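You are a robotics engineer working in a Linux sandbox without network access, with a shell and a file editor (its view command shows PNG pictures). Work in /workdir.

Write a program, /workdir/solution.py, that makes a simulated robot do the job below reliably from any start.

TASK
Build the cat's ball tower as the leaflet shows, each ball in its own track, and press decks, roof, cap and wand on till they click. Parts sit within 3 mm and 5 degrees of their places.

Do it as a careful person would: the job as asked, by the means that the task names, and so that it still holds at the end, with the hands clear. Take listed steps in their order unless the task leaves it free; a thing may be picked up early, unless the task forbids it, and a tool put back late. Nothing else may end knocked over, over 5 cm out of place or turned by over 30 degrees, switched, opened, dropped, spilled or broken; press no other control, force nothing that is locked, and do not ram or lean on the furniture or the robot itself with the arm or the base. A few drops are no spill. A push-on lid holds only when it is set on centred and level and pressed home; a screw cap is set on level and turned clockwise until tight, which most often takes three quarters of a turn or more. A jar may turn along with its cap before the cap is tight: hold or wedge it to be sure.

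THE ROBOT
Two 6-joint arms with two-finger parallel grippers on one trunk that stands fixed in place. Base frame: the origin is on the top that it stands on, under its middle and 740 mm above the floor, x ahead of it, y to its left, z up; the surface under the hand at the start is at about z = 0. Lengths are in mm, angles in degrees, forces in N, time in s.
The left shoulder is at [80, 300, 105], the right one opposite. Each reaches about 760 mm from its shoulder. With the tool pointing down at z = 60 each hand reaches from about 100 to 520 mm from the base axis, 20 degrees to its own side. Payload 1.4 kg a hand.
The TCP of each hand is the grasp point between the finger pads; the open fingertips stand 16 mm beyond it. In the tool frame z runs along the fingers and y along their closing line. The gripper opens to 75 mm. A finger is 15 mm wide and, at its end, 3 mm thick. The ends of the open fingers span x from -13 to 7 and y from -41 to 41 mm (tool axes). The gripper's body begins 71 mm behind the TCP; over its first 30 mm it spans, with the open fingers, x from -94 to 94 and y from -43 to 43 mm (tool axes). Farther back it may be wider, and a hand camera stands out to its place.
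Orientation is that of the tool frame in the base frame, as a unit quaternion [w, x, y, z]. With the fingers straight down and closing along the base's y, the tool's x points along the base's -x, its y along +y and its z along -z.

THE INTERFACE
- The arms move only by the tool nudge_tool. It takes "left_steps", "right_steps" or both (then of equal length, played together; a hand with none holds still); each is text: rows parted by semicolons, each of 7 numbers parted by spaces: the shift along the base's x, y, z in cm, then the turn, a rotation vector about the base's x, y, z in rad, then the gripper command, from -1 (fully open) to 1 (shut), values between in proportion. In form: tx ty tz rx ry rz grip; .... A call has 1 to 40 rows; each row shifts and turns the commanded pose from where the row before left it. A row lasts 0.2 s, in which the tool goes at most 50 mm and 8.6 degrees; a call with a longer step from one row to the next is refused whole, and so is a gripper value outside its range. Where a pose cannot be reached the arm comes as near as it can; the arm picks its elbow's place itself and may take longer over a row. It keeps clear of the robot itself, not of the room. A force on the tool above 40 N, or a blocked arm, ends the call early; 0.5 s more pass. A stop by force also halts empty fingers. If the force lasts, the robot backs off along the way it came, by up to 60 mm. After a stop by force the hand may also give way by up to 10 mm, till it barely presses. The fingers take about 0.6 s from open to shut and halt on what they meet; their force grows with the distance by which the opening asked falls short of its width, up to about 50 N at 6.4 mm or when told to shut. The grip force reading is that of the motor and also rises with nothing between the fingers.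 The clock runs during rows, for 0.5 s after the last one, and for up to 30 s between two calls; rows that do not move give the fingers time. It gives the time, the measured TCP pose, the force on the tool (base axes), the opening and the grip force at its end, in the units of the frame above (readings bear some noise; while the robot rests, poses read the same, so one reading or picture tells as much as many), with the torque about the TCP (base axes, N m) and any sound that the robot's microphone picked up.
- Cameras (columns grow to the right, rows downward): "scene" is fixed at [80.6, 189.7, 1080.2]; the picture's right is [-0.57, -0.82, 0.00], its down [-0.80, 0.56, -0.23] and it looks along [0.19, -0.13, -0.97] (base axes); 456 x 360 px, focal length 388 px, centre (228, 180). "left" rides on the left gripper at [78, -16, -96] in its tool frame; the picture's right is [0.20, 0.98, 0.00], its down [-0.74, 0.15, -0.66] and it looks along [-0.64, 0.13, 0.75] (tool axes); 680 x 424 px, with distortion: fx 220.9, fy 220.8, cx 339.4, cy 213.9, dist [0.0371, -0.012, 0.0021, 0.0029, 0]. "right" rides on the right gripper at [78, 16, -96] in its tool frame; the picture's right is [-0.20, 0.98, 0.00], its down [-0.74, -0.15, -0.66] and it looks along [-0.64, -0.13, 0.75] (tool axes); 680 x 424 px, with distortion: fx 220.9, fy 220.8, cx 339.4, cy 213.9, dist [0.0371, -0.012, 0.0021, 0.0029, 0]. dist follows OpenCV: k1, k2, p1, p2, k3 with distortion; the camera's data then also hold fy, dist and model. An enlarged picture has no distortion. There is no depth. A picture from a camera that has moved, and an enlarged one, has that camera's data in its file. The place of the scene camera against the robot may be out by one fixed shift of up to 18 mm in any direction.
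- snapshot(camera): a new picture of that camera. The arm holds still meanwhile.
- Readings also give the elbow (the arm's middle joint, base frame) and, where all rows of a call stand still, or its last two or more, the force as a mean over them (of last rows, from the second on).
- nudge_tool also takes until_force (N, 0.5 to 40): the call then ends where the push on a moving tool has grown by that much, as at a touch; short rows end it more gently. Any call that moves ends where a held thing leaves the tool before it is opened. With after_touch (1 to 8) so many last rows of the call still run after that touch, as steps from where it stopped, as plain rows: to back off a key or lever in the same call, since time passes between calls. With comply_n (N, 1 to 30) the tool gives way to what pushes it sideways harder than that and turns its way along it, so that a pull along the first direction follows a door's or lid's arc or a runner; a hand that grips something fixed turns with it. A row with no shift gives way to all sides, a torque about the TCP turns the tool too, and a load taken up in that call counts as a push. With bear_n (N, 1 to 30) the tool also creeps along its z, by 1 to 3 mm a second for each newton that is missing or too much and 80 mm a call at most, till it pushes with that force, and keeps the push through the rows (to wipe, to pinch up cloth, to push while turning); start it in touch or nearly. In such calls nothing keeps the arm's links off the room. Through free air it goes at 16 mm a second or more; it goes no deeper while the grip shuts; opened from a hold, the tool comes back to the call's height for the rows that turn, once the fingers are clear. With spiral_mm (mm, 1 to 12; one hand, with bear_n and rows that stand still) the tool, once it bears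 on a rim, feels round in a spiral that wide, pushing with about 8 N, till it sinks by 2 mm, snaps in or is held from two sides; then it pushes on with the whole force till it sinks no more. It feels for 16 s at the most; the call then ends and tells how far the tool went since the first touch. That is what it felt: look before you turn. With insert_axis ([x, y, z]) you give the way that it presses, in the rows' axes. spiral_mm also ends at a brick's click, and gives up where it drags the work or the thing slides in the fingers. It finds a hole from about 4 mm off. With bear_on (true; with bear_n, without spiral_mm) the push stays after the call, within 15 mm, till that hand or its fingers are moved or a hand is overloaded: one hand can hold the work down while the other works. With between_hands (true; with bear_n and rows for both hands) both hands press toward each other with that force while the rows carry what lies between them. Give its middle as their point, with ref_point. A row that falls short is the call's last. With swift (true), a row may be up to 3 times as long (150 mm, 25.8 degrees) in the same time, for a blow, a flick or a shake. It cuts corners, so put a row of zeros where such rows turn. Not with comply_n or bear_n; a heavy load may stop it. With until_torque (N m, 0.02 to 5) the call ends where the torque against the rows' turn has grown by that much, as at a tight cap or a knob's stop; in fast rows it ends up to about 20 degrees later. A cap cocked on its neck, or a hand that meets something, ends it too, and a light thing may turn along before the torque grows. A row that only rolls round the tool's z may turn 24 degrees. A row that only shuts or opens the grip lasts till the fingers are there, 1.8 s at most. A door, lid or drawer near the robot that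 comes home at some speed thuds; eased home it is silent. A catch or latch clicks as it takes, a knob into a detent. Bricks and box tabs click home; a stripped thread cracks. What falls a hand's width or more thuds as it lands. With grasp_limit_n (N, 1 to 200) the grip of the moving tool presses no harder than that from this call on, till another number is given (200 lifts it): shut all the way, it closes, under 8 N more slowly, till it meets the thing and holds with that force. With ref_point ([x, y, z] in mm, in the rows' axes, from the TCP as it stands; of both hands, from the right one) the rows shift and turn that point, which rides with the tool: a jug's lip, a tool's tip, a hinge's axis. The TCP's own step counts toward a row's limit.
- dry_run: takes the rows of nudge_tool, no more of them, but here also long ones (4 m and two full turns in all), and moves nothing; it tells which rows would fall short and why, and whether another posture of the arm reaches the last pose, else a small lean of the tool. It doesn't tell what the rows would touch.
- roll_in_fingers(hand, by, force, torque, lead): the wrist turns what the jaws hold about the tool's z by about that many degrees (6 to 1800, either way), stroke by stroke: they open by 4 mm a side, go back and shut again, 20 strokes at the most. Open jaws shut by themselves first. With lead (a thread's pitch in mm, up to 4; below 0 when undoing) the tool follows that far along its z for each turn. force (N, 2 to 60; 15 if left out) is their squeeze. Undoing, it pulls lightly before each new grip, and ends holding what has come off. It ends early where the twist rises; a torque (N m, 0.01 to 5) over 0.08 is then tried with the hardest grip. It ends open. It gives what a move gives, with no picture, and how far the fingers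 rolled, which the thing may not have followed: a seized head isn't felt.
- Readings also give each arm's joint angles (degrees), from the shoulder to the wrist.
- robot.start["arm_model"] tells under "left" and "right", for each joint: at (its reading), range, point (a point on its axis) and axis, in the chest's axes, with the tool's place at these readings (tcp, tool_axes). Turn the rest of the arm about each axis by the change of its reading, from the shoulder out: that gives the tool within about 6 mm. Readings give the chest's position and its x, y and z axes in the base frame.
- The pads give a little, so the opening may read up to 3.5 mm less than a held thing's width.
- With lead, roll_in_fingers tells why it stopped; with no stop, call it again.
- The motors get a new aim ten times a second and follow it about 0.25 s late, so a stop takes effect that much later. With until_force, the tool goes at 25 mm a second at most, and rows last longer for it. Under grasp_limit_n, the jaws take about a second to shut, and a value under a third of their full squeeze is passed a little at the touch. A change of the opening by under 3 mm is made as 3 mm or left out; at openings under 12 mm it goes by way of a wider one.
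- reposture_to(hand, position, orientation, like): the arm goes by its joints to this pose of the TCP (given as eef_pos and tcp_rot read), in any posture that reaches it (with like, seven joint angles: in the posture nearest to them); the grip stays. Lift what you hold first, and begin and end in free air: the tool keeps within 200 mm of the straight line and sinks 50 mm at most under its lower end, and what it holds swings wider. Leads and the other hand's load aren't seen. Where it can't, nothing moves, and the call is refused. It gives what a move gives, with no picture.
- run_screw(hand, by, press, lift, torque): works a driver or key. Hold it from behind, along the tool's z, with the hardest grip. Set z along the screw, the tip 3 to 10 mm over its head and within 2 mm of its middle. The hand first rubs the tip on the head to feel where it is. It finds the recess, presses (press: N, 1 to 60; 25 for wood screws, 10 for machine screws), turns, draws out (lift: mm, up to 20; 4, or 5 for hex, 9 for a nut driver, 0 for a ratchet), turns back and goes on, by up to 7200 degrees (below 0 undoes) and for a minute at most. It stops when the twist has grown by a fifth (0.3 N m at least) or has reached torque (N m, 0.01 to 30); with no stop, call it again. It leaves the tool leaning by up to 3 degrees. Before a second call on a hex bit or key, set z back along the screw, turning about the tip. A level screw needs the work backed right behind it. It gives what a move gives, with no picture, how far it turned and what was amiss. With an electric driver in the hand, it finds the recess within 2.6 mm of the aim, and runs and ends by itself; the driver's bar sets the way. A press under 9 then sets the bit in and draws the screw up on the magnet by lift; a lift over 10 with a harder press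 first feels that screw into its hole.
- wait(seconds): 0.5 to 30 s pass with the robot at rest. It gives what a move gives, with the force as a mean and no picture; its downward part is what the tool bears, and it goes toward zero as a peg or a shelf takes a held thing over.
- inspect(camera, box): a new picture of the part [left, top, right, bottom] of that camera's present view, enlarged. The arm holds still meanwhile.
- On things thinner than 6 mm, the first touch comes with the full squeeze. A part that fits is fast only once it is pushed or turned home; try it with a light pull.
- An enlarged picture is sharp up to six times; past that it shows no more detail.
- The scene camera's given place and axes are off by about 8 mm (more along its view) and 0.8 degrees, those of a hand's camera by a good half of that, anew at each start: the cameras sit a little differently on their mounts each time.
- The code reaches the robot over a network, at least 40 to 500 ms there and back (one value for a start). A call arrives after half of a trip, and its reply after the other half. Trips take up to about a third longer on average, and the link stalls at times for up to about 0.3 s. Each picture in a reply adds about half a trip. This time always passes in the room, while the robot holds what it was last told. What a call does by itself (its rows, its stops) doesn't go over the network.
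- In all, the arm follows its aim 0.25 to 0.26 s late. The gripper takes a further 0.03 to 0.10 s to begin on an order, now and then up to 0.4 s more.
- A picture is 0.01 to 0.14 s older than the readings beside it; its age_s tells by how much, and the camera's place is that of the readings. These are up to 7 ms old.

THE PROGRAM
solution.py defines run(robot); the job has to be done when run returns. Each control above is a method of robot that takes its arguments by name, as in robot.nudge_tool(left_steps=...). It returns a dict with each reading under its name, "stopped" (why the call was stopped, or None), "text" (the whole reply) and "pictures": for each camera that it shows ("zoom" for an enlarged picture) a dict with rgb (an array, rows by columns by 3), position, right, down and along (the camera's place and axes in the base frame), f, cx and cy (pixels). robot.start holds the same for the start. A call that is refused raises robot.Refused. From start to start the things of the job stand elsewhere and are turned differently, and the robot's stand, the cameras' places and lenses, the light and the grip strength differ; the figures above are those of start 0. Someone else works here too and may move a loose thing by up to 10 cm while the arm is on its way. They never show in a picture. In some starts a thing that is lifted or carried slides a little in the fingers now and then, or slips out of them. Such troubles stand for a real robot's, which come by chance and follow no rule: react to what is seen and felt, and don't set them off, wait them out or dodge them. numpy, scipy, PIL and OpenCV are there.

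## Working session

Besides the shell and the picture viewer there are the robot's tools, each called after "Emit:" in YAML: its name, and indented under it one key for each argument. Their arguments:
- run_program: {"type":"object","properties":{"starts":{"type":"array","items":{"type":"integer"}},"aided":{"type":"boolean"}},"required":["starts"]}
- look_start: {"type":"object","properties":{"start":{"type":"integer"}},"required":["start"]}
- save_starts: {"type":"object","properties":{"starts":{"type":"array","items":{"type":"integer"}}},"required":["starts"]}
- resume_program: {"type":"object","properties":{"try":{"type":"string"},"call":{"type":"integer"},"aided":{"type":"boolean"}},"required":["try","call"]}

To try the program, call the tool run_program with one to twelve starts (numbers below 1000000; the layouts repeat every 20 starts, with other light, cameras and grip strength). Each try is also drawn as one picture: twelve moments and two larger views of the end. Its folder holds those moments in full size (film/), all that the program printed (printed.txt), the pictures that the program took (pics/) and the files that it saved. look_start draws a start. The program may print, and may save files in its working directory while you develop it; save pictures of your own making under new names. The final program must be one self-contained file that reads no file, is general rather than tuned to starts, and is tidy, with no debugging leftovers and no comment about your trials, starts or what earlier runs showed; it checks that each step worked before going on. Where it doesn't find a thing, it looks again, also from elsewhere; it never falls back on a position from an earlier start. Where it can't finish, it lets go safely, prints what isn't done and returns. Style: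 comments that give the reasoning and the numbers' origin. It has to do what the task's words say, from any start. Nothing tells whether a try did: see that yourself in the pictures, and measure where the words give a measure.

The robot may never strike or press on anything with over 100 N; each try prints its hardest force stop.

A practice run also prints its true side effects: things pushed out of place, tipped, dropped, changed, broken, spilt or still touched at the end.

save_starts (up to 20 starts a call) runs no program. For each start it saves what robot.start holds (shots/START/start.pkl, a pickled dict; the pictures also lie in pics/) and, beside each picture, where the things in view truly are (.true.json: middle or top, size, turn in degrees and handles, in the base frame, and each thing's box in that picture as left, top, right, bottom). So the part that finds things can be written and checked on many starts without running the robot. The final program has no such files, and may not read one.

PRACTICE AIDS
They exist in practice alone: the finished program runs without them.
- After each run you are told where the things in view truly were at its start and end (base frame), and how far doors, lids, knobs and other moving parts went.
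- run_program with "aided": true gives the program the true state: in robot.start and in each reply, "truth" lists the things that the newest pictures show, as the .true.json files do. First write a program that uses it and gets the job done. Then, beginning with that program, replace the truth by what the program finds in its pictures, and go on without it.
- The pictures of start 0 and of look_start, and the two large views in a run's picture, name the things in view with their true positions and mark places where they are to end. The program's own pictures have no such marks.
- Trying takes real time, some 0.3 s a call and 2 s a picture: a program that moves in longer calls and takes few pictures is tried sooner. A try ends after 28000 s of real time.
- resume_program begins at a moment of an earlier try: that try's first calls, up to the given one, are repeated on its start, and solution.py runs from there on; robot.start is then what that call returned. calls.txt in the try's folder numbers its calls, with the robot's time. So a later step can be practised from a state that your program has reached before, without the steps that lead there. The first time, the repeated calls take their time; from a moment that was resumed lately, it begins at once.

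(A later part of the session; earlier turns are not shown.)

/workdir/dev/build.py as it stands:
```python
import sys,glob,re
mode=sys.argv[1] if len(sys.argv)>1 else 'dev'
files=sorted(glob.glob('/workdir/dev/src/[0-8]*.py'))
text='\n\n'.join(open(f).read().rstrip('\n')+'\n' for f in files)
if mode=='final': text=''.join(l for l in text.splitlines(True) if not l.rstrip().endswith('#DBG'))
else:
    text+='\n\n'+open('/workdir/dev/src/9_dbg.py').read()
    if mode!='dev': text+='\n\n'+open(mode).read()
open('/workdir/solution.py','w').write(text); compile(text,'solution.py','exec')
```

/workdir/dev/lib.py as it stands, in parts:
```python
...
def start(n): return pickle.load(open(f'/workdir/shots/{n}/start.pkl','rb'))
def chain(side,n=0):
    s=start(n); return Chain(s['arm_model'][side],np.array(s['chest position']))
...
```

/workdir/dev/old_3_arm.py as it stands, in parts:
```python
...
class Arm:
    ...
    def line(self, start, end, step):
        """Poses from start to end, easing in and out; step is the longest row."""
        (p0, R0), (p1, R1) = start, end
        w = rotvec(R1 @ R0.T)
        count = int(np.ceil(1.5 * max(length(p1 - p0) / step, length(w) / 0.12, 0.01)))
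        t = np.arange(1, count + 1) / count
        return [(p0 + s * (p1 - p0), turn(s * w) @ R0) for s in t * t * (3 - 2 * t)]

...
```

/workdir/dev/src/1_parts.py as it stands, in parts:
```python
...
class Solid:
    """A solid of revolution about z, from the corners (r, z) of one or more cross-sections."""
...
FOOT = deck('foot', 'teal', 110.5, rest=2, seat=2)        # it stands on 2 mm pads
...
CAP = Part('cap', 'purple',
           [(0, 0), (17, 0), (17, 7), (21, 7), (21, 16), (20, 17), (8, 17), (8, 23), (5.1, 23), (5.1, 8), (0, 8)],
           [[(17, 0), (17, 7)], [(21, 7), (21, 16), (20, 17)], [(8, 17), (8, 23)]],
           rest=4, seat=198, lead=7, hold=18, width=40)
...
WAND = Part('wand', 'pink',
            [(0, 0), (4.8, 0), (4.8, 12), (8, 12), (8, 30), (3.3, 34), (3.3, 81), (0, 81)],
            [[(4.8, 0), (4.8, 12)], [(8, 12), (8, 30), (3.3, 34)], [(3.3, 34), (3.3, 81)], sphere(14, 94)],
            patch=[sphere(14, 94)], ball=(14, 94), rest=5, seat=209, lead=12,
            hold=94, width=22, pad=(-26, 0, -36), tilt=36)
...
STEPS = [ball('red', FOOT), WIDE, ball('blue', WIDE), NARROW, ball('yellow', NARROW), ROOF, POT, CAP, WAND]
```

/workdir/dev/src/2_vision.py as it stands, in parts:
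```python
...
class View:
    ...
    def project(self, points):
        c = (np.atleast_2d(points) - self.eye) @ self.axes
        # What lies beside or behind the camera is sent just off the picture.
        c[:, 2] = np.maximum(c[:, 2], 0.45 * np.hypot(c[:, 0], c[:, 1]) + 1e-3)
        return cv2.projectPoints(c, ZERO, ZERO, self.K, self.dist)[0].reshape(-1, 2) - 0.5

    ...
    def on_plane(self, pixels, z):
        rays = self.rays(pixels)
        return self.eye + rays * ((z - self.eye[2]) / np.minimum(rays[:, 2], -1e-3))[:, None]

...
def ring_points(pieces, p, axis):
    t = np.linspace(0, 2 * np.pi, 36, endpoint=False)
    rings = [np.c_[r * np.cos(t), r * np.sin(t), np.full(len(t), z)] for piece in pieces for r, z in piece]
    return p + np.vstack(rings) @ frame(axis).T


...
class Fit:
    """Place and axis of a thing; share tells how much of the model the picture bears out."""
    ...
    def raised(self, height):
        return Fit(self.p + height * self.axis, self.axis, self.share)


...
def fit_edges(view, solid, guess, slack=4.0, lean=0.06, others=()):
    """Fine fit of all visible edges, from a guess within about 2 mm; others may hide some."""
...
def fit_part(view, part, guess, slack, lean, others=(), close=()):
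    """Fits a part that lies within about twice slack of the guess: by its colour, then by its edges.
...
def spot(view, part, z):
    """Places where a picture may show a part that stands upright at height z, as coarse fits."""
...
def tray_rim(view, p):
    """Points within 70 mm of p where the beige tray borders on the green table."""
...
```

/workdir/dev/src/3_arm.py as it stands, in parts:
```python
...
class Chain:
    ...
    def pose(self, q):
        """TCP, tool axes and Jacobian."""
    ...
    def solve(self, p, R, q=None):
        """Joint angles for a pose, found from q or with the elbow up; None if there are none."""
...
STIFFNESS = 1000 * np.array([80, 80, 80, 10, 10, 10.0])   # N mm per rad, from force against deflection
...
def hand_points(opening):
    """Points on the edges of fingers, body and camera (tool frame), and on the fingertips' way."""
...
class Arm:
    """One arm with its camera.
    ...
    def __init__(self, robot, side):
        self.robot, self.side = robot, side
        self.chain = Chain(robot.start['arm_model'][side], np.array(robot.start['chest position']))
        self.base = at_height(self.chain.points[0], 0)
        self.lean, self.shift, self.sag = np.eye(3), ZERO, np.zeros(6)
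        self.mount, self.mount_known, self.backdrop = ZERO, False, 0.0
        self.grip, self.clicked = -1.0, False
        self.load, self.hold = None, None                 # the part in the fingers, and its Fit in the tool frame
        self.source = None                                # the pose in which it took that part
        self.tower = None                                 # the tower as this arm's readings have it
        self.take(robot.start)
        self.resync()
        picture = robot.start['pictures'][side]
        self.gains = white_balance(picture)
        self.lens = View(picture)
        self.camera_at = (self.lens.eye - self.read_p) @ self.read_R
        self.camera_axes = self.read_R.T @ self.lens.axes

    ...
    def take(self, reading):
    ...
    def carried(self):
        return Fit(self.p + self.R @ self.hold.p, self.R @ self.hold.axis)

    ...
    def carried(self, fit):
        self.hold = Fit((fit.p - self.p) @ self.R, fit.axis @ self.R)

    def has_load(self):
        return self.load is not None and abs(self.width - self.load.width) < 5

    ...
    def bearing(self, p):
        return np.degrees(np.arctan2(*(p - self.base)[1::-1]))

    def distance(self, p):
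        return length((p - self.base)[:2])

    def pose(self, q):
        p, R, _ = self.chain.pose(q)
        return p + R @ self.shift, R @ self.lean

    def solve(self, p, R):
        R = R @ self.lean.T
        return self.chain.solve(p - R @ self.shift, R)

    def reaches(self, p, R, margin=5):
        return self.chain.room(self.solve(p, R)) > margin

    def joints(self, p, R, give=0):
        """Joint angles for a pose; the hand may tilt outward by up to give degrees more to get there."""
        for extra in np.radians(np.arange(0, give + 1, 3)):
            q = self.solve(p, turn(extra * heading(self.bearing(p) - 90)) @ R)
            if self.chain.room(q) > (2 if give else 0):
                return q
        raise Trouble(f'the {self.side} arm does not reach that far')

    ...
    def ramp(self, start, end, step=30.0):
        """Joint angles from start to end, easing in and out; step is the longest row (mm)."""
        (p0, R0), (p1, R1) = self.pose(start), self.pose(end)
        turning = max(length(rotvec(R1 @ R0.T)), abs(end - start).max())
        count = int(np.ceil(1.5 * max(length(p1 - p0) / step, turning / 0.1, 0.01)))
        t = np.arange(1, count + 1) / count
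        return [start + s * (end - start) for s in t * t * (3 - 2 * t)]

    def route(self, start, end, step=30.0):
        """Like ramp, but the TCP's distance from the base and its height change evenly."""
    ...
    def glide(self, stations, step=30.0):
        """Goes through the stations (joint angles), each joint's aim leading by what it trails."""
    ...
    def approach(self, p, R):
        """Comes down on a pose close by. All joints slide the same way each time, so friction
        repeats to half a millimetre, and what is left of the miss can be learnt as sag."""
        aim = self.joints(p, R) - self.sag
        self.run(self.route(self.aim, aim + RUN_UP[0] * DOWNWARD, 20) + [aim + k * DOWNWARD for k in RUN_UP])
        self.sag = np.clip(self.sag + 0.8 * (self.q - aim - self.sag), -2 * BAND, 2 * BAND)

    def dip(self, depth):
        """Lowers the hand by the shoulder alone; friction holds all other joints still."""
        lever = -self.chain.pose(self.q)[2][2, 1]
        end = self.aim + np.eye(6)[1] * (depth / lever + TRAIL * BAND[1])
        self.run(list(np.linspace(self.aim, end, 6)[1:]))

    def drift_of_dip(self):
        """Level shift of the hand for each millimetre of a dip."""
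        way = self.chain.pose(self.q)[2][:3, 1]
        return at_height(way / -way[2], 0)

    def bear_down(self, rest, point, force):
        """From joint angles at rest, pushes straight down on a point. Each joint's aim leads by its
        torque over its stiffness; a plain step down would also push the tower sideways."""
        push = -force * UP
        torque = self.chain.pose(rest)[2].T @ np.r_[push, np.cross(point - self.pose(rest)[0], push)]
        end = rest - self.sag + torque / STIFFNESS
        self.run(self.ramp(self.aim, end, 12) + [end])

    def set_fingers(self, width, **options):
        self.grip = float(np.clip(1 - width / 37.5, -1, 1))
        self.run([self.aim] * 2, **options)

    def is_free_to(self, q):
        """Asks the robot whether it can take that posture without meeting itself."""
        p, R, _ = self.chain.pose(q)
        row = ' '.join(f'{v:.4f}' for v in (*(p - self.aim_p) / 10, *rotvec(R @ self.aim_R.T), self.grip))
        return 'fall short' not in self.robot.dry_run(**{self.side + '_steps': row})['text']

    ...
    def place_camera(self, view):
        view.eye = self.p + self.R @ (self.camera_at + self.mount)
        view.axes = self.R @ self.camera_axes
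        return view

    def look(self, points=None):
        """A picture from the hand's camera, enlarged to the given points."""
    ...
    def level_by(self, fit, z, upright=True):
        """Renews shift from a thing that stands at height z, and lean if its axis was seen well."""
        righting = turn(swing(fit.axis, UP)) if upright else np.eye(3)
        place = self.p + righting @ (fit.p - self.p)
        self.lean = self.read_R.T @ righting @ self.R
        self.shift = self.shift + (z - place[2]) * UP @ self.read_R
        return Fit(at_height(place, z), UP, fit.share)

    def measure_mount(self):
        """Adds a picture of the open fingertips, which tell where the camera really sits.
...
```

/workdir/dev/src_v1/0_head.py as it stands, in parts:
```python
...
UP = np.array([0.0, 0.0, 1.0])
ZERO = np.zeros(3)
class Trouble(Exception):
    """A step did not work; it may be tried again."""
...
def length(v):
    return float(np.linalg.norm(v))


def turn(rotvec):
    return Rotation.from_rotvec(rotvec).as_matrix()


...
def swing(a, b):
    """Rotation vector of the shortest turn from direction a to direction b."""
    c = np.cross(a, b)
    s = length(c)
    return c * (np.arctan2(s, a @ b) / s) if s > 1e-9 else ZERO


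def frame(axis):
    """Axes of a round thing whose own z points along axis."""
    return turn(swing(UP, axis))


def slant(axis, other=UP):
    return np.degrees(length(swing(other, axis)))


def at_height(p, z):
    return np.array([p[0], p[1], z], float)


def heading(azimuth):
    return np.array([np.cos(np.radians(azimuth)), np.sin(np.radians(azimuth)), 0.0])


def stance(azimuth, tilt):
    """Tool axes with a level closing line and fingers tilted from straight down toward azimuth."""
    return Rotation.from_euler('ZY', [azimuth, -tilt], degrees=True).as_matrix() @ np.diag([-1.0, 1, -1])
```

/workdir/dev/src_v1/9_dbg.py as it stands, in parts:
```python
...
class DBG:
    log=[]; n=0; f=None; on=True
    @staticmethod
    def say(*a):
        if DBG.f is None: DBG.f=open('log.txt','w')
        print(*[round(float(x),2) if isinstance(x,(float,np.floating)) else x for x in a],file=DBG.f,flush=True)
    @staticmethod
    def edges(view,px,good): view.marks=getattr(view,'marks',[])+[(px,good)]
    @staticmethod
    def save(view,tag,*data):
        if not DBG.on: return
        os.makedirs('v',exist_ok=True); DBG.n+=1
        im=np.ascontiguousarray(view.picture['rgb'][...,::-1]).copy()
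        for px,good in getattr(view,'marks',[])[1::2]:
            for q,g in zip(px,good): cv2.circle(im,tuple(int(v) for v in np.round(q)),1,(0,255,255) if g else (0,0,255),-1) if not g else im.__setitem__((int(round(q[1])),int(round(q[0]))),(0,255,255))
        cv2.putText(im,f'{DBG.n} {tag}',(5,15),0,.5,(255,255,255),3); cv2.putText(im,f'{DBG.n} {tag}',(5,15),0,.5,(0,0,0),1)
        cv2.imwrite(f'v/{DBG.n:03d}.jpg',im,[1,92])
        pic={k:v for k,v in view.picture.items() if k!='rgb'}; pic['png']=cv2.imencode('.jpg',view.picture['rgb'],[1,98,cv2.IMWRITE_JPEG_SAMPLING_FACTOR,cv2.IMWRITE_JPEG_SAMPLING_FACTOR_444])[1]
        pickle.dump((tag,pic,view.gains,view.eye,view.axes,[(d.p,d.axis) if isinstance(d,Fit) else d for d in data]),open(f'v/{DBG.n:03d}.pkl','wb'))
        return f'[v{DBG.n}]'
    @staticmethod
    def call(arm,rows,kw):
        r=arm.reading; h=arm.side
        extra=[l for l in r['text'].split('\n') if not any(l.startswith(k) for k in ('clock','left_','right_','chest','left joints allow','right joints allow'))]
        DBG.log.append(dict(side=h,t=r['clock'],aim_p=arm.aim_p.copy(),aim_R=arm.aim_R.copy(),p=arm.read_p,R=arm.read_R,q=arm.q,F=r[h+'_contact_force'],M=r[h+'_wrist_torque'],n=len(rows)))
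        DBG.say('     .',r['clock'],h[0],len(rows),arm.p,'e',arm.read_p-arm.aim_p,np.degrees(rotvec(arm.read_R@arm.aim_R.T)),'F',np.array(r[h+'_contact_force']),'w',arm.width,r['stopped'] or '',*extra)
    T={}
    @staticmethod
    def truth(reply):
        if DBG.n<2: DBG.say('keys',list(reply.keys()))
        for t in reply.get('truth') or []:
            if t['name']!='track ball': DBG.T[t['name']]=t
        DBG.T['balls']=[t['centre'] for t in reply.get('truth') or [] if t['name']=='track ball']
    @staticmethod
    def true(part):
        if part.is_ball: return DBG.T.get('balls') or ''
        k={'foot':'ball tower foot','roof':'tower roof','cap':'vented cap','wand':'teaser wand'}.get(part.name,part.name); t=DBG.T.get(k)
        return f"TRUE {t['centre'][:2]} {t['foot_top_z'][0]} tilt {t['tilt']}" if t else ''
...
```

View /workdir/pics/a.png

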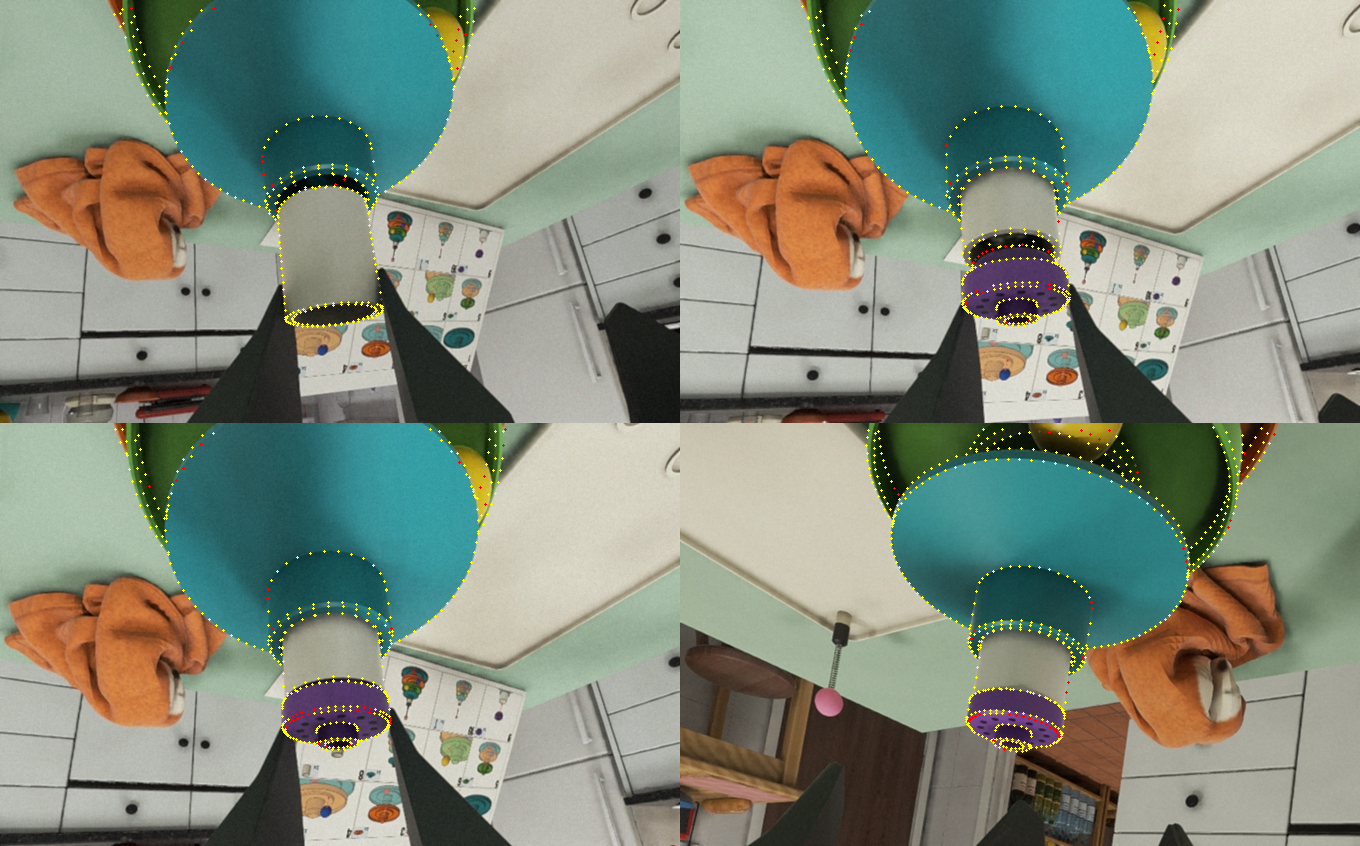

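```bash
cd /workdir && cat > dev/src/4_job.py <<'E'
# ---------------------------------------------------------------- the table

PROOF = 0.55                          # share of a model's edges; true fits reach 0.7 to 0.95, chance ones 0.5


def around(part, fit, margin):
    """Points that frame a part with a margin, to aim a picture."""
    rings = [(part.radius + margin, part.bottom - margin), (part.radius + margin, part.top + margin)]
    return ring_points([rings], fit.p, fit.axis)


class Table:
    """What stands where, the ways of the hands between these things, and the search for them."""

    def __init__(self, robot):
        self.arms = [Arm(robot, 'left'), Arm(robot, 'right')]
        self.built = [FOOT]
        self.places = {}              # where each loose part was last seen
        self.tower = None             # the point on the table under the tower's axis

    @property
    def top(self):
        return max(part.seat + part.top for part in self.built)

    @property
    def tower_solid(self):
        return Solid([section + [0, part.seat] for part in self.built for section in part.solid.sections])

    @property
    def storey(self):
        """The uppermost wide part, by which the tower is known from above."""
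        return [part for part in self.built if part.is_wide][-1]

    def other(self, arm):
        return self.arms[arm is self.arms[0]]

    # -- ways

    def obstacles(self, without=None):
        """Upright cylinders (x, y, radius, top) round all that is known to stand on the table."""
        found = [(*arm.base[:2], 70, 135) for arm in self.arms]
        for part, fit in self.places.items():
            if part is not without:
                found += [(*fit.p[:2], *np.max(piece, 0) + [0, fit.p[2]]) for piece in part.hull]
        for part in self.built if self.tower is not None else []:
            spread = part.track if part.is_ball else 0
            found += [(*self.tower[:2], *np.max(piece, 0) + [spread, part.seat]) for piece in part.hull]
        return np.array(found)

    @staticmethod
    def clearance(arm, p, R, obstacles, opening=75):
        points = p + hand_points(opening) @ R.T
        if arm.load:
            points = np.vstack([points, ring_points(arm.load.hull, p + R @ arm.hold.p, R @ arm.hold.axis)])
        beside = np.linalg.norm(points[:, None, :2] - obstacles[:, :2], axis=2) - obstacles[:, 2]
        above = points[:, 2:] - obstacles[:, 3]
        return (np.hypot(np.maximum(beside, 0), np.maximum(above, 0)) + np.minimum(np.maximum(beside, above), 0)).min()

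    def travel(self, arm, p, R):
        """Up, across and down; no higher than it takes to pass all things by 25 mm."""
        end = arm.joints(p, R, give=30)
        obstacles = self.obstacles(arm.load)
        best = None
        for z in max(arm.p[2], p[2]) + np.arange(0, 150, 20):
            try:
                stations = [arm.joints(at_height(arm.p, z), arm.R, give=30), arm.joints(at_height(p, z), R, give=30)]
            except Trouble:
                break
            room = min(self.clearance(arm, *arm.pose(q), obstacles) for q in arm.route(*stations))
            if best is None or room > best[0]:
                best = room, stations
            if room > 25:
                break
        if best is None or best[0] < 5:
            raise Trouble(f'no clear way for the {arm.side} hand')
        arm.glide(best[1] + [end], 22 if arm.load else 35)

    def lookout(self, arm, azimuth):
        """From here the camera sees the table from 150 mm before the arm's base on."""
        self.travel(arm, arm.base + 215 * heading(azimuth) + 165 * UP, stance(azimuth, 12))
        arm.measure_mount()

    # -- loose parts

    def scan(self, arm, wide, part):
        """Checks each likely place in a wide picture by an enlarged one."""
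        for guess in sorted(spot(wide, part, part.rest), key=share, reverse=True)[:3]:
            if arm.distance(guess.p) > 620:
                continue
            view = arm.look(around(part, guess, 25))
            fit = fit_part(view, part, guess, 10, 0.06)
            DBG.say('scan', arm.side, part.name, guess.p, guess.share, '->', fit.p, slant(fit.axis), fit.share, DBG.true(part), DBG.save(view, part.name, guess))  #DBG
            if fit.share > PROOF and abs(fit.p[2] - part.rest) < 30:
                place = view.on_plane(view.project(fit.p), part.rest)[0]
                self.places[part] = arm.level_by(fit, part.rest) if part.is_wide else Fit(place, UP)
                return True
        return False

    def search(self, parts):
        """Looks from one lookout after the other till the tower and the parts are found."""
        for inward in (20, 55, -30):
            for arm in self.arms:
                missing = [part for part in parts if part not in self.places]
                if arm.load or (self.tower is not None and not missing):
                    continue
                self.lookout(arm, -inward if arm.side == 'left' else inward - 30)
                wide = arm.look()
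                DBG.save(wide, 'scan')  #DBG
                if self.tower is None:
                    self.spot_tower(arm, wide)
                for part in sorted(missing, key=lambda part: -part.radius):
                    self.scan(arm, arm.place_camera(wide), part)

    def see_part(self, arm, part, slack, margin):
        guess = self.places[part]
        view = arm.look(around(part, guess, margin))
        fit = fit_part(view, part, guess, slack, 0.06 if part.is_wide else 0.03, close=[guess] if slack < 5 else [])
        DBG.say('see', arm.side, part.name, fit.p, fit.p - guess.p, slant(fit.axis), fit.share, DBG.true(part), DBG.save(view, part.name, guess))  #DBG
        if fit.share < PROOF:
            del self.places[part]
            raise Trouble(f'the {part.name} is not where it was')
        self.places[part] = arm.level_by(fit, part.rest, upright=part.is_wide)
        return arm.place_camera(view)

    # -- the tower

    def fit_tower(self, view, guess, slack, others=()):
        """Fits all that is built; the Fit's point is the one on the table."""
        solid, storey = self.tower_solid, self.storey
        rough = fit_part(view, storey, guess.raised(storey.seat), slack, 0.06, others).raised(-storey.seat)
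        best = max((fit_edges(view, solid, start, others=others) for start in (guess, rough)), key=share)
        # Its many rings can match their neighbours' edges: a second start each way gets out of that.
        starts = [Fit(best.p + step, best.axis) for step in 2.5 * np.vstack([np.eye(3), -np.eye(3)])]
        return max([best] + [fit_edges(view, solid, start, others=others) for start in starts], key=share)

    def tower_for(self, arm):
        return arm.tower or Fit(self.tower, UP)

    def see_tower(self, arm, slack=15, guess=None):
        """Looks at the tower, levels the arm's readings by it and notes its place."""
        guess = guess or self.tower_for(arm)
        view = arm.look(ring_points([[(FOOT.radius + slack, 0), (60, self.top + slack)]], guess.p, UP))
        fit = self.fit_tower(view, guess, slack, [(arm.load.solid, arm.carried)] if arm.load else [])
        DBG.say('tower', arm.side, fit.p - guess.p, slant(fit.axis), fit.share, DBG.true(FOOT), DBG.save(view, 'tower', guess, len(self.built)))  #DBG
        if fit.share < PROOF or slant(fit.axis) > 10:
            self.lose_tower()
        arm.tower = arm.level_by(fit, 0)
        self.tower = arm.tower.p

    def lose_tower(self):
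        self.lost_at = self.tower
        for arm in self.arms:
            arm.tower = None
        raise Trouble('the tower is not where it was')

    def spot_tower(self, arm, wide):
        for guess in sorted(spot(wide, self.storey, self.storey.seat), key=share, reverse=True)[:3]:
            try:
                return self.see_tower(arm, guess=guess.raised(-self.storey.seat))
            except Trouble:
                continue

    def post(self, arm):
        """Sets a hand where its camera sees the tower's top from the side, under its own fingers."""
        tower = self.tower_for(arm).p
        azimuth = arm.bearing(tower)
        reach = max(arm.distance(tower) - 170, 170)
        self.travel(arm, arm.base + reach * heading(azimuth) + (self.top + 115) * UP, stance(azimuth, 45))
        arm.measure_mount()
        try:
            self.see_tower(arm)
        except Trouble:
            self.spot_tower(arm, arm.look())
            if arm.tower is None:
                raise
            self.post(arm)


# ---------------------------------------------------------------- the job

TRANSIT = 35                          # room over the tower on the way in: height errors, sag and friction
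HOVER = 5                             # room over the mouth while a part is lined up


def holding(part, place, R):
    """Pose of the hand that holds an upright part at a place."""
    return place + part.hold * UP - R @ part.pad, R


def upright_at(arm, place, R):
    """Pose of the hand, turned the least from R, that has its load upright at a place."""
    R = turn(swing(R @ arm.hold.axis, UP)) @ R
    return place - R @ arm.hold.p, R


class Job(Table):

    # -- picking

    def spot_in_tower(self, arm, part):
        """Where a part ends; a ball goes in the stretch of its track that is nearest to the arm."""
        tower = self.tower_for(arm).p
        aside = part.track * heading(arm.bearing(tower)) if part.is_ball else ZERO
        return at_height(tower - aside, part.seat)

    def choose_arm(self, part):
        """The nearer arm that can do it, and the least tilt of its hand that reaches over the tower."""
        source = self.places[part].p
        for arm in sorted(self.arms, key=lambda arm: arm.distance(source)):
            goal = self.spot_in_tower(arm, part)
            for tilt in range(part.tilt, 61, 4):
                there, here = stance(arm.bearing(goal), tilt), stance(arm.bearing(source), tilt)
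                if (all(arm.reaches(*holding(part, goal + z * UP, there), 8) for z in (0, part.lead + TRANSIT))
                        and all(arm.reaches(*holding(part, source + z * UP, here)) for z in (0, 50))
                        and (not part.clicks or arm.can_push(*holding(part, goal, there), goal, 32))):
                    return arm, tilt
        raise Trouble(f'no arm reaches both the {part.name} and the tower')

    def choose_grasp(self, arm, part, tilt, opening, rim):
        """The hand's axes for the grasp: as near to the arm's own plane as the room round it allows."""
        place = self.places[part].p
        obstacles = np.vstack([self.obstacles(part)] + [(*p[:2], 3, 13) for p in rim])
        options = []
        for offset in range(-90, 91, 10):
            R = stance(arm.bearing(place) + offset, tilt)
            if all(arm.reaches(*holding(part, place + z * UP, R)) for z in (0, 50)):
                room = self.clearance(arm, *holding(part, place, R), obstacles, opening)
                options.append((min(room, 12) - 0.04 * abs(offset), room, R, offset))
        for _, room, R, offset in sorted(options, key=lambda option: -option[0])[:6]:
            DBG.say('grasp', part.name, 'tilt', tilt, 'offset', offset, 'room', room, len(rim))  #DBG
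            if room > -2 and arm.is_free_to(arm.joints(*holding(part, place, R))):
                return R
        raise Trouble(f'no room to grasp the {part.name}')

    def pick(self, arm, part, tilt):
        place = self.places[part].p
        self.travel(arm, at_height(place, max(part.rest + part.top + 50, 115)), stance(arm.bearing(place), 15))
        view = self.see_part(arm, part, 15, 40)
        opening = min(part.width + (18 if part is CAP else 26), 75)
        R = self.choose_grasp(arm, part, tilt, opening, tray_rim(view, self.places[part].p))

        def over(height):
            return holding(part, self.places[part].p + height * UP, R)
        # From 38 mm up the fingertips are still clear of the part, or wide on both sides of it.
        self.travel(arm, *over(65))
        self.see_part(arm, part, 10, 20)
        for _ in range(3):
            arm.approach(*over(38))
            self.see_part(arm, part, 4, 12)
            if length(arm.p - over(38)[0]) < 3.5:
                break
        if opening < 75:
            arm.set_fingers(opening)
        for allowed in (2, 5):
            arm.approach(*over(0))
            if length(arm.p - over(0)[0]) < allowed:
                break
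        else:
            raise Trouble(f'the hand does not get down round the {part.name}')
        arm.set_fingers(0, grasp_limit_n=part.squeeze)
        arm.load, arm.carried, arm.source = part, self.places.pop(part), (arm.p, arm.R)
        # Shutting, the fingers draw the part into their middle.
        arm.hold.p[1] = -part.hold * arm.hold.axis[1]
        if not arm.has_load():
            raise Trouble(f'the fingers missed the {part.name}')
        arm.glide([arm.joints(arm.p + 45 * UP, arm.R, give=9)], 10)
        self.see_load(arm)

    def see_load(self, arm):
        """Checks that the part is still held, and measures how."""
        part, guess = arm.load, arm.carried
        if not arm.has_load():
            raise Trouble(f'the {part.name} slipped out')
        view = arm.look(around(part, guess, 15))
        fit = fit_part(view, part, guess, 5, 0.08, close=arm.shifted_holds())
        if fit.share > 0.45:
            arm.carried = fit
        DBG.say('load', part.name, (fit.p - guess.p) @ arm.R, np.degrees(swing(guess.axis, fit.axis)) @ arm.R, 'pad', arm.hold.p + part.hold * arm.hold.axis, fit.share, DBG.true(part), DBG.save(view, 'held ' + part.name, guess, arm.p, arm.R))  #DBG

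    def let_go(self, arm, opening):
        """Opens, rises clear of the part, and opens fully."""
        part, arm.load = arm.load, None
        arm.set_fingers(opening)
        away = 45 * UP - (45 * arm.R[:, 2] if part is WAND else ZERO)
        arm.glide([arm.joints(arm.p + away, arm.R, give=21)], 15)
        if opening < 75:
            arm.set_fingers(75)

    # -- balls

    def lay_ball(self, arm, part):
        R = stance(arm.bearing(self.tower), arm.tilt)
        arm.hold.axis = UP @ R

        def over(height):
            return upright_at(arm, self.spot_in_tower(arm, part) + height * UP, R)
        self.travel(arm, *over(60))
        self.see_tower(arm)
        arm.approach(*over(28))
        self.see_load(arm)
        arm.hold.axis = UP @ R
        self.see_tower(arm, 4)
        arm.approach(*over(12))
        arm.approach(*over(0))
        DBG.say('ball at', arm.carried.p - self.spot_in_tower(arm, part))  #DBG
        self.let_go(arm, part.width + 16)

    def in_track(self, arm, part):
        """Does this hand's camera show the ball lying in its track? It may have rolled along."""
        guess = self.tower_for(arm)
        view = arm.look(ring_points([[(part.track + 45, part.seat - 25), (part.track + 45, part.seat + 40)]], guess.p, UP))
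        tower = self.fit_tower(view, guess, 12)
        for guess in spot(view, part, part.seat + tower.p[2]):
            fit = fit_part(view, part, guess, 5, 0, [(self.tower_solid, tower)])
            # A ball's size tells its distance only to some per cent, so the track's level is used for that.
            middle = view.on_plane(view.project(fit.p), tower.p[2] + part.seat + (tower.p - fit.p)[:2] @ tower.axis[:2])[0]
            off_track = length(((middle - tower.p) @ frame(tower.axis))[:2]) - part.track
            DBG.say('track', arm.side, part.name, off_track, length(middle - fit.p) / length(middle - view.eye), fit.share, tower.share, DBG.true(part), DBG.save(view, 'track', tower, len(self.built)))  #DBG
            if min(fit.share, tower.share) > 0.4 and abs(off_track) < 7 and length(middle - fit.p) < 0.07 * length(middle - view.eye):
                return True
        return False

    # -- parts that fit

    def sight(self, arm, part, guess, slack, close=()):
        """One camera's measure of a part against the tower; the guess is in that arm's readings.

        Gives the part as seen, and its underside and axis in the tower's frame, counted from its seat.
        """
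        room = 15 if part.is_wide else 35
        tower = self.tower_for(arm)
        view = arm.look(np.vstack([around(part, guess, room), around(part, tower.raised(part.seat - 40), room)]))
        tower = self.fit_tower(view, tower, 6, [(part.solid, guess)])
        fit = fit_part(view, part, guess, slack, 0.06, [(self.tower_solid, tower)], [guess, *close])
        tower = fit_edges(view, self.tower_solid, tower, others=[(part.solid, fit)])
        axes = frame(tower.axis)
        offset = Fit((fit.p - tower.p) @ axes - part.seat * UP, fit.axis @ axes, fit.share)
        DBG.say('   sight', arm.side, part.name, offset.p, np.degrees(swing(UP, offset.axis))[:2], fit.share, tower.share, 'surprise', fit.p - guess.p, DBG.true(part), DBG.true(FOOT), DBG.save(view, 'sight', guess, tower, len(self.built)))  #DBG
        if tower.share < 0.45:
            self.lose_tower()
        arm.tower = tower
        return fit, offset

    def gauge(self, arm, slack=6):
        """Where the carried part is against its seat. A wide part hides the tower from its own
        hand's camera, so the other hand watches it; a small part is seen best by its own hand."""
        part, watcher = arm.load, self.other(arm)
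        if not arm.has_load():
            raise Trouble(f'the {part.name} slipped out')
        if part.is_wide:
            ours, theirs = self.tower_for(arm), self.tower_for(watcher)
            across = frame(theirs.axis) @ frame(ours.axis).T
            guess = Fit(theirs.p + across @ (arm.carried.p - ours.p), across @ arm.carried.axis)
            _, offset = self.sight(watcher, part, guess, slack)
        else:
            fit, offset = self.sight(arm, part, arm.carried, slack, arm.shifted_holds())
            if part is WAND: self.sight(watcher, part, Fit(watcher.tower.p + frame(watcher.tower.axis) @ (offset.p + part.seat * UP), frame(watcher.tower.axis) @ offset.axis), 3)  #DBG
        if offset.share < 0.45:
            raise Trouble(f'the {part.name} cannot be made out over the tower')
        if part.is_wide:
            axis = turn(swing(offset.axis, UP)) @ arm.carried.axis
            arm.tower = Fit(arm.carried.p - frame(axis) @ (offset.p + part.seat * UP), axis)
        else:
            arm.carried = fit
        return offset

    @staticmethod
    def corrected(arm, offset, wanted):
        """Pose of the hand that brings the load upright, from the gauged to the wanted offset."""
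        righting = turn(swing(offset.axis, UP))
        underside = arm.carried.p
        return underside + frame(arm.tower.axis) @ (wanted - offset.p) + righting @ (arm.p - underside), righting @ arm.R

    def line_up(self, arm, part):
        """Hovers the part over its mouth, so placed that a dip takes it through the middle."""
        tolerance = 1.2 if part.is_wide else 0.7
        for attempt in range(9):
            offset = self.gauge(arm, 6 if attempt else 15)
            gap = offset.p[2] - part.lead
            miss = length((offset.p + max(gap, 0) * arm.drift_of_dip())[:2])
            DBG.say('gauge', part.name, 'gap', gap, 'miss', miss, 'slant', slant(offset.axis))  #DBG
            if gap < HOVER + 4 and miss < tolerance * (1 + 0.2 * attempt) and slant(offset.axis) < 1.5 + 0.3 * attempt:
                return offset
            height = HOVER if attempt and miss < 8 else 14
            arm.approach(*self.corrected(arm, offset, (part.lead + height) * UP - height * arm.drift_of_dip()))
        raise Trouble(f'the {part.name} cannot be lined up')

    def clicked(self):
        return any(arm.clicked for arm in self.arms)

    def press_home(self, arm, part):
        """Presses harder step by step till it clicks; push fits take 5 to about 25 N, and the arm's
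        friction takes up to 5 N of what is asked. Without a click, a light pull tells whether it holds."""
        rest, point = arm.q, arm.carried.raised(part.hold).p
        for force in (16, 24, 32, 40):
            if self.clicked():
                break
            arm.bear_down(rest, point, force)
        arm.run(arm.ramp(arm.aim, arm.q - arm.sag, 15))
        if not self.clicked():
            down = arm.q
            arm.glide([arm.joints(arm.p + 12 * UP, arm.R)], 4)
            if self.gauge(arm).p[2] > 2:
                raise Trouble(f'the {part.name} did not click')
            arm.glide([down], 4)

    def set_on(self, arm, part):
        goal = self.spot_in_tower(arm, part)
        self.travel(arm, *upright_at(arm, goal + (part.lead + TRANSIT) * UP, stance(arm.bearing(goal), arm.tilt)))
        self.see_load(arm)
        if not part.is_wide:
            self.see_tower(arm)
        offset = self.line_up(arm, part)
        for each in self.arms:
            each.clicked = False
        seated = self.corrected(arm, offset, ZERO)
        arm.dip(offset.p[2] - part.lead + 4)
        if part is WAND: self.gauge(arm)  #DBG
        arm.glide([arm.joints(*seated)], 4)
        offset = self.gauge(arm)
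        if offset.p[2] > part.lead - 3 or length(offset.p[:2]) > 4:
            raise Trouble(f'the {part.name} caught on the rim')
        if part.clicks:
            self.press_home(arm, part)
        elif offset.p[2] > 1:
            arm.bear_down(arm.q, arm.carried.raised(part.hold).p, 8)
            arm.run(arm.ramp(arm.aim, arm.q - arm.sag, 15))
        self.let_go(arm, 75 if part is WAND else min(part.width + 25, 75))

    def is_seated(self, arm, part):
        """The task allows 3 mm and 5 degrees."""
        _, offset = self.sight(arm, part, self.tower_for(arm).raised(part.seat), 4)
        return offset.share > PROOF and abs(offset.p[2]) < 2.5 and length(offset.p[:2]) < 3 and slant(offset.axis) < 5

    # -- the steps

    def is_done(self, part, cameras):
        return any((self.in_track if part.is_ball else self.is_seated)(arm, part) for arm in cameras)

    def attempt(self, part):
        arm = next((arm for arm in self.arms if arm.load), None)
        if arm is None:
            self.search([part])
            if self.tower is None or part not in self.places:
                raise Trouble(f'the {part.name if self.tower is not None else FOOT.name} is nowhere to be seen')
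            arm, arm.tilt = self.choose_arm(part)
        DBG.say('=====', part.name, arm.side, arm.tilt)  #DBG
        self.post(self.other(arm))
        if not arm.load:
            self.pick(arm, part, arm.tilt)
        (self.lay_ball if part.is_ball else self.set_on)(arm, part)
        if not self.is_done(part, [self.other(arm), arm]):
            raise Trouble(f'the {part.name} is not in its place')

    def recover(self):
        """Takes each hand up and out of whatever it was doing."""
        for arm in self.arms:
            if arm.load and not arm.has_load():
                arm.load = None
            if not arm.load and arm.grip > -1:
                arm.set_fingers(min(arm.width + 20, 75))
            arm.glide([arm.joints(arm.p + 45 * UP, arm.R, give=30)], 10)
            if not arm.load and arm.grip > -1:
                arm.set_fingers(75)

    def step(self, part):
        for _ in range(4):
            try:
                return self.attempt(part)
            except Trouble as trouble:
                print(f'{part.name}: {trouble}')
                DBG.say('TROUBLE', trouble)  #DBG
                self.recover()
        raise Trouble(f'the {part.name} is not in its place')

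    def run(self):
        for arm in self.arms:
            arm.measure_mount()
        self.search(STEPS)
        for part in STEPS[len(self.built) - 1:]:
            DBG.mark(self)  #DBG
            self.step(part)
            self.built.append(part)
        for arm in self.arms:
            self.lookout(arm, 0)


def run(robot):
    Job(robot).run()
E
python3 - <<'E'
p='/workdir/dev/src/3_arm.py'; s=open(p).read()
old=s[s.index("    def bear_down("):s.index("    def set_fingers(")]
new='''    def leaning_on(self, q, point, force):
        """The aim that pushes straight down on a point from joint angles q. Each joint leads by its
        torque over its stiffness; a plain step down would also push the tower sideways."""
        push = -force * UP
        return q + self.chain.pose(q)[2].T @ np.r_[push, np.cross(point - self.pose(q)[0], push)] / STIFFNESS

    def can_push(self, p, R, point, force):
        return self.chain.room(self.leaning_on(self.solve(p, R), point, force)) > 0

    def bear_down(self, rest, point, force):
        end = self.leaning_on(rest, point, force) - self.sag
        self.run(self.ramp(self.aim, end, 12) + [end])

'''
s=s.replace(old,new)
s=s.replace('''    def has_load(self):''','''    def shifted_holds(self):
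        """Guesses for the load, which may have swung about the closing line."""
        grasp = self.carried.raised(self.load.hold)
        return [Fit(grasp.p, turn(angle * self.R[:, 1]) @ grasp.axis).raised(-self.load.hold)
                for angle in np.radians([0, -3, 3, -6, 6])]

    def has_load(self):''')
s=s.replace('''        self.source = None                                # the pose in which it took that part
''','''        self.source, self.tilt = None, 0                  # the pose in which it took that part, and the tilt
''')
open(p,'w').write(s)
p='/workdir/dev/src/9_dbg.py'; s=open(p).read()
s+='''    calls=0
    @staticmethod
    def mark(job):
        allp=[FOOT]+STEPS
        st=dict(n=len(job.built),tower=job.tower,places={allp.index(k):(v.p,v.axis) for k,v in job.places.items()},
            arms=[{k:(getattr(a,k) if k!='tower' else a.tower and (a.tower.p,a.tower.axis)) for k in 'lean shift sag mount mount_known grip read_R read_p q width aim aim_p aim_R gains tower'.split()} for a in job.arms])
        pickle.dump(st,open(f'state{len(job.built)}.pkl','wb')); DBG.say('MARK',len(job.built),'after call',DBG.calls)
    @staticmethod
    def restore(job,st):
        allp=[FOOT]+STEPS
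        job.built=allp[:st['n']]; job.tower=st['tower']; job.places={allp[k]:Fit(*v) for k,v in st['places'].items()}
        for a,d in zip(job.arms,st['arms']):
            for k,v in d.items(): setattr(a,k,v if k!='tower' else v and Fit(*v))
class Counted:
    def __init__(s,r,start=None): s.r=r; s.Refused=r.Refused; s.start=start or r.start
    def __getattr__(s,k):
        f=getattr(s.r,k)
        def g(**kw):
            DBG.calls+=1; return f(**kw)
        return g
_run=run
def run(robot):
    import time,traceback; t0=time.time()
    try: _run(Counted(robot))
    except Exception: DBG.say(traceback.format_exc()); raise
    finally: DBG.end(); DBG.say('END real',time.time()-t0,'cpu',time.process_time())
'''
s=s.replace("        if DBG.n<2: DBG.say('keys',list(reply.keys()))\n","")
open(p,'w').write(s)
E
cat > dev/exp6.py <<'E'
def run(robot):
    L=pickle.load(open('/workdir/runs/012_start1/calls.pkl','rb'))
    st=pickle.load(open('/workdir/shots/1/start.pkl','rb'))
    job=Job(Counted(robot,st))
    try:
        for arm,m in zip(job.arms,((-1.3,2.5,-3.8),(6.2,3.7,-3.3))):
            c=[c for c in L if c['side']==arm.side and c['t']<458][-1]
            arm.take(robot.start); arm.aim_p,arm.aim_R=c['aim_p'],c['aim_R']; arm.aim=arm.chain.solve(arm.aim_p,arm.aim_R,arm.q)
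            arm.mount=np.array(m); arm.mount_known=True
        job.built=[FOOT]+STEPS[:-1]; job.tower=np.array([372.,-54,0]); job.places[WAND]=Fit(np.array([491.,-433,5]),UP)
        for arm in job.arms: job.see_tower(arm)
        job.run()
    finally: DBG.end()
E
python3 dev/build.py dev/exp6.py
```

```text
(no output)
```

Emit:
resume_program:
  try: "012_start1"
  call: 309
  aided: true

```text
start 1: the program crashed; ended at 663 s after 144 calls; force stops 0; side effects: tower wand is still touched; picture: runs/014_start1/film.png
truly, at the start (base frame, mm): ball tower foot middle [372.0, -54.0, 30.0], turned -92.0 degrees; track ball middle [274.0, 274.0, 22.0], turned -87.0 degrees; track ball middle [278.0, 204.0, 22.0], turned -87.0 degrees; track ball middle [283.0, 134.0, 22.0], turned -87.0 degrees; catnip pot middle [266.0, -239.0, 28.0], turned -95.0 degrees; wide deck middle [431.0, 213.0, 33.0], turned -87.0 degrees; narrow deck middle [447.0, -321.0, 33.0], turned -95.0 degrees; tower roof middle [296.0, -370.0, 24.0], turned -95.0 degrees; vented cap middle [338.0, -246.0, 16.0], turned -95.0 degrees; teaser wand middle [491.0, -433.0, 59.0], turned -95.0 degrees; parts tray middle [380.0, -335.0, 9.0], turned -95.0 degrees; parts tray middle [386.0, 210.0, 7.0], turned -87.0 degrees; leaflet middle [664.0, 256.0, 133.0], turned -90.0 degrees; orange t-shirt middle [673.0, -141.0, 32.0], its own corners (two of the hem, then the upper outer ends) [[594.0, -145.0, 1.0], [666.0, -137.0, 1.0], [722.0, -239.0, 1.0], [618.0, -64.0, 1.0]], the middle of its top edge [757.0, -164.0, 5.0], 21% lying open
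truly, at the end (base frame, mm): ball tower foot middle [372.0, -54.0, 30.0], turned -92.0 degrees; track ball middle [311.0, 10.0, 24.0], turned -139.0 degrees; track ball middle [323.0, -2.0, 70.0], turned -113.0 degrees; track ball middle [332.0, -12.0, 116.0], turned -100.0 degrees; catnip pot middle [372.0, -54.0, 181.0], turned -44.0 degrees; wide deck middle [372.0, -54.0, 77.0], turned -123.0 degrees; narrow deck middle [372.0, -54.0, 123.0], turned -53.0 degrees; tower roof middle [372.0, -54.0, 160.0], turned -41.0 degrees; vented cap middle [372.0, -54.0, 210.0], turned -127.0 degrees; teaser wand middle [373.0, -53.0, 312.0], turned -36.0 degrees; parts tray middle [386.0, 210.0, 7.0], turned -87.0 degrees; parts tray middle [380.0, -335.0, 9.0], turned -95.0 degrees; orange t-shirt middle [673.0, -141.0, 32.0], its own corners (two of the hem, then the upper outer ends) [[594.0, -145.0, 1.0], [666.0, -137.0, 1.0], [722.0, -239.0, 1.0], [618.0, -64.0, 1.0]], the middle of its top edge [757.0, -164.0, 5.0], 21% lying open
wand: no clear way for the left hand
wand: the wand cannot be lined up
wand: the wand caught on the rim
wand: the wand caught on the rim
Traceback (most recent call last):
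  File "solution.py", line 1401, in run
    job.run()
    ~~~~~~~^^
  File "solution.py", line 1311, in run
    self.step(part)
    ~~~~~~~~~^^^^^^
  File "solution.py", line 1303, in step
    raise Trouble(f'the {part.name} is not in its place')
<run_path>.Trouble: the wand is not in its place
```

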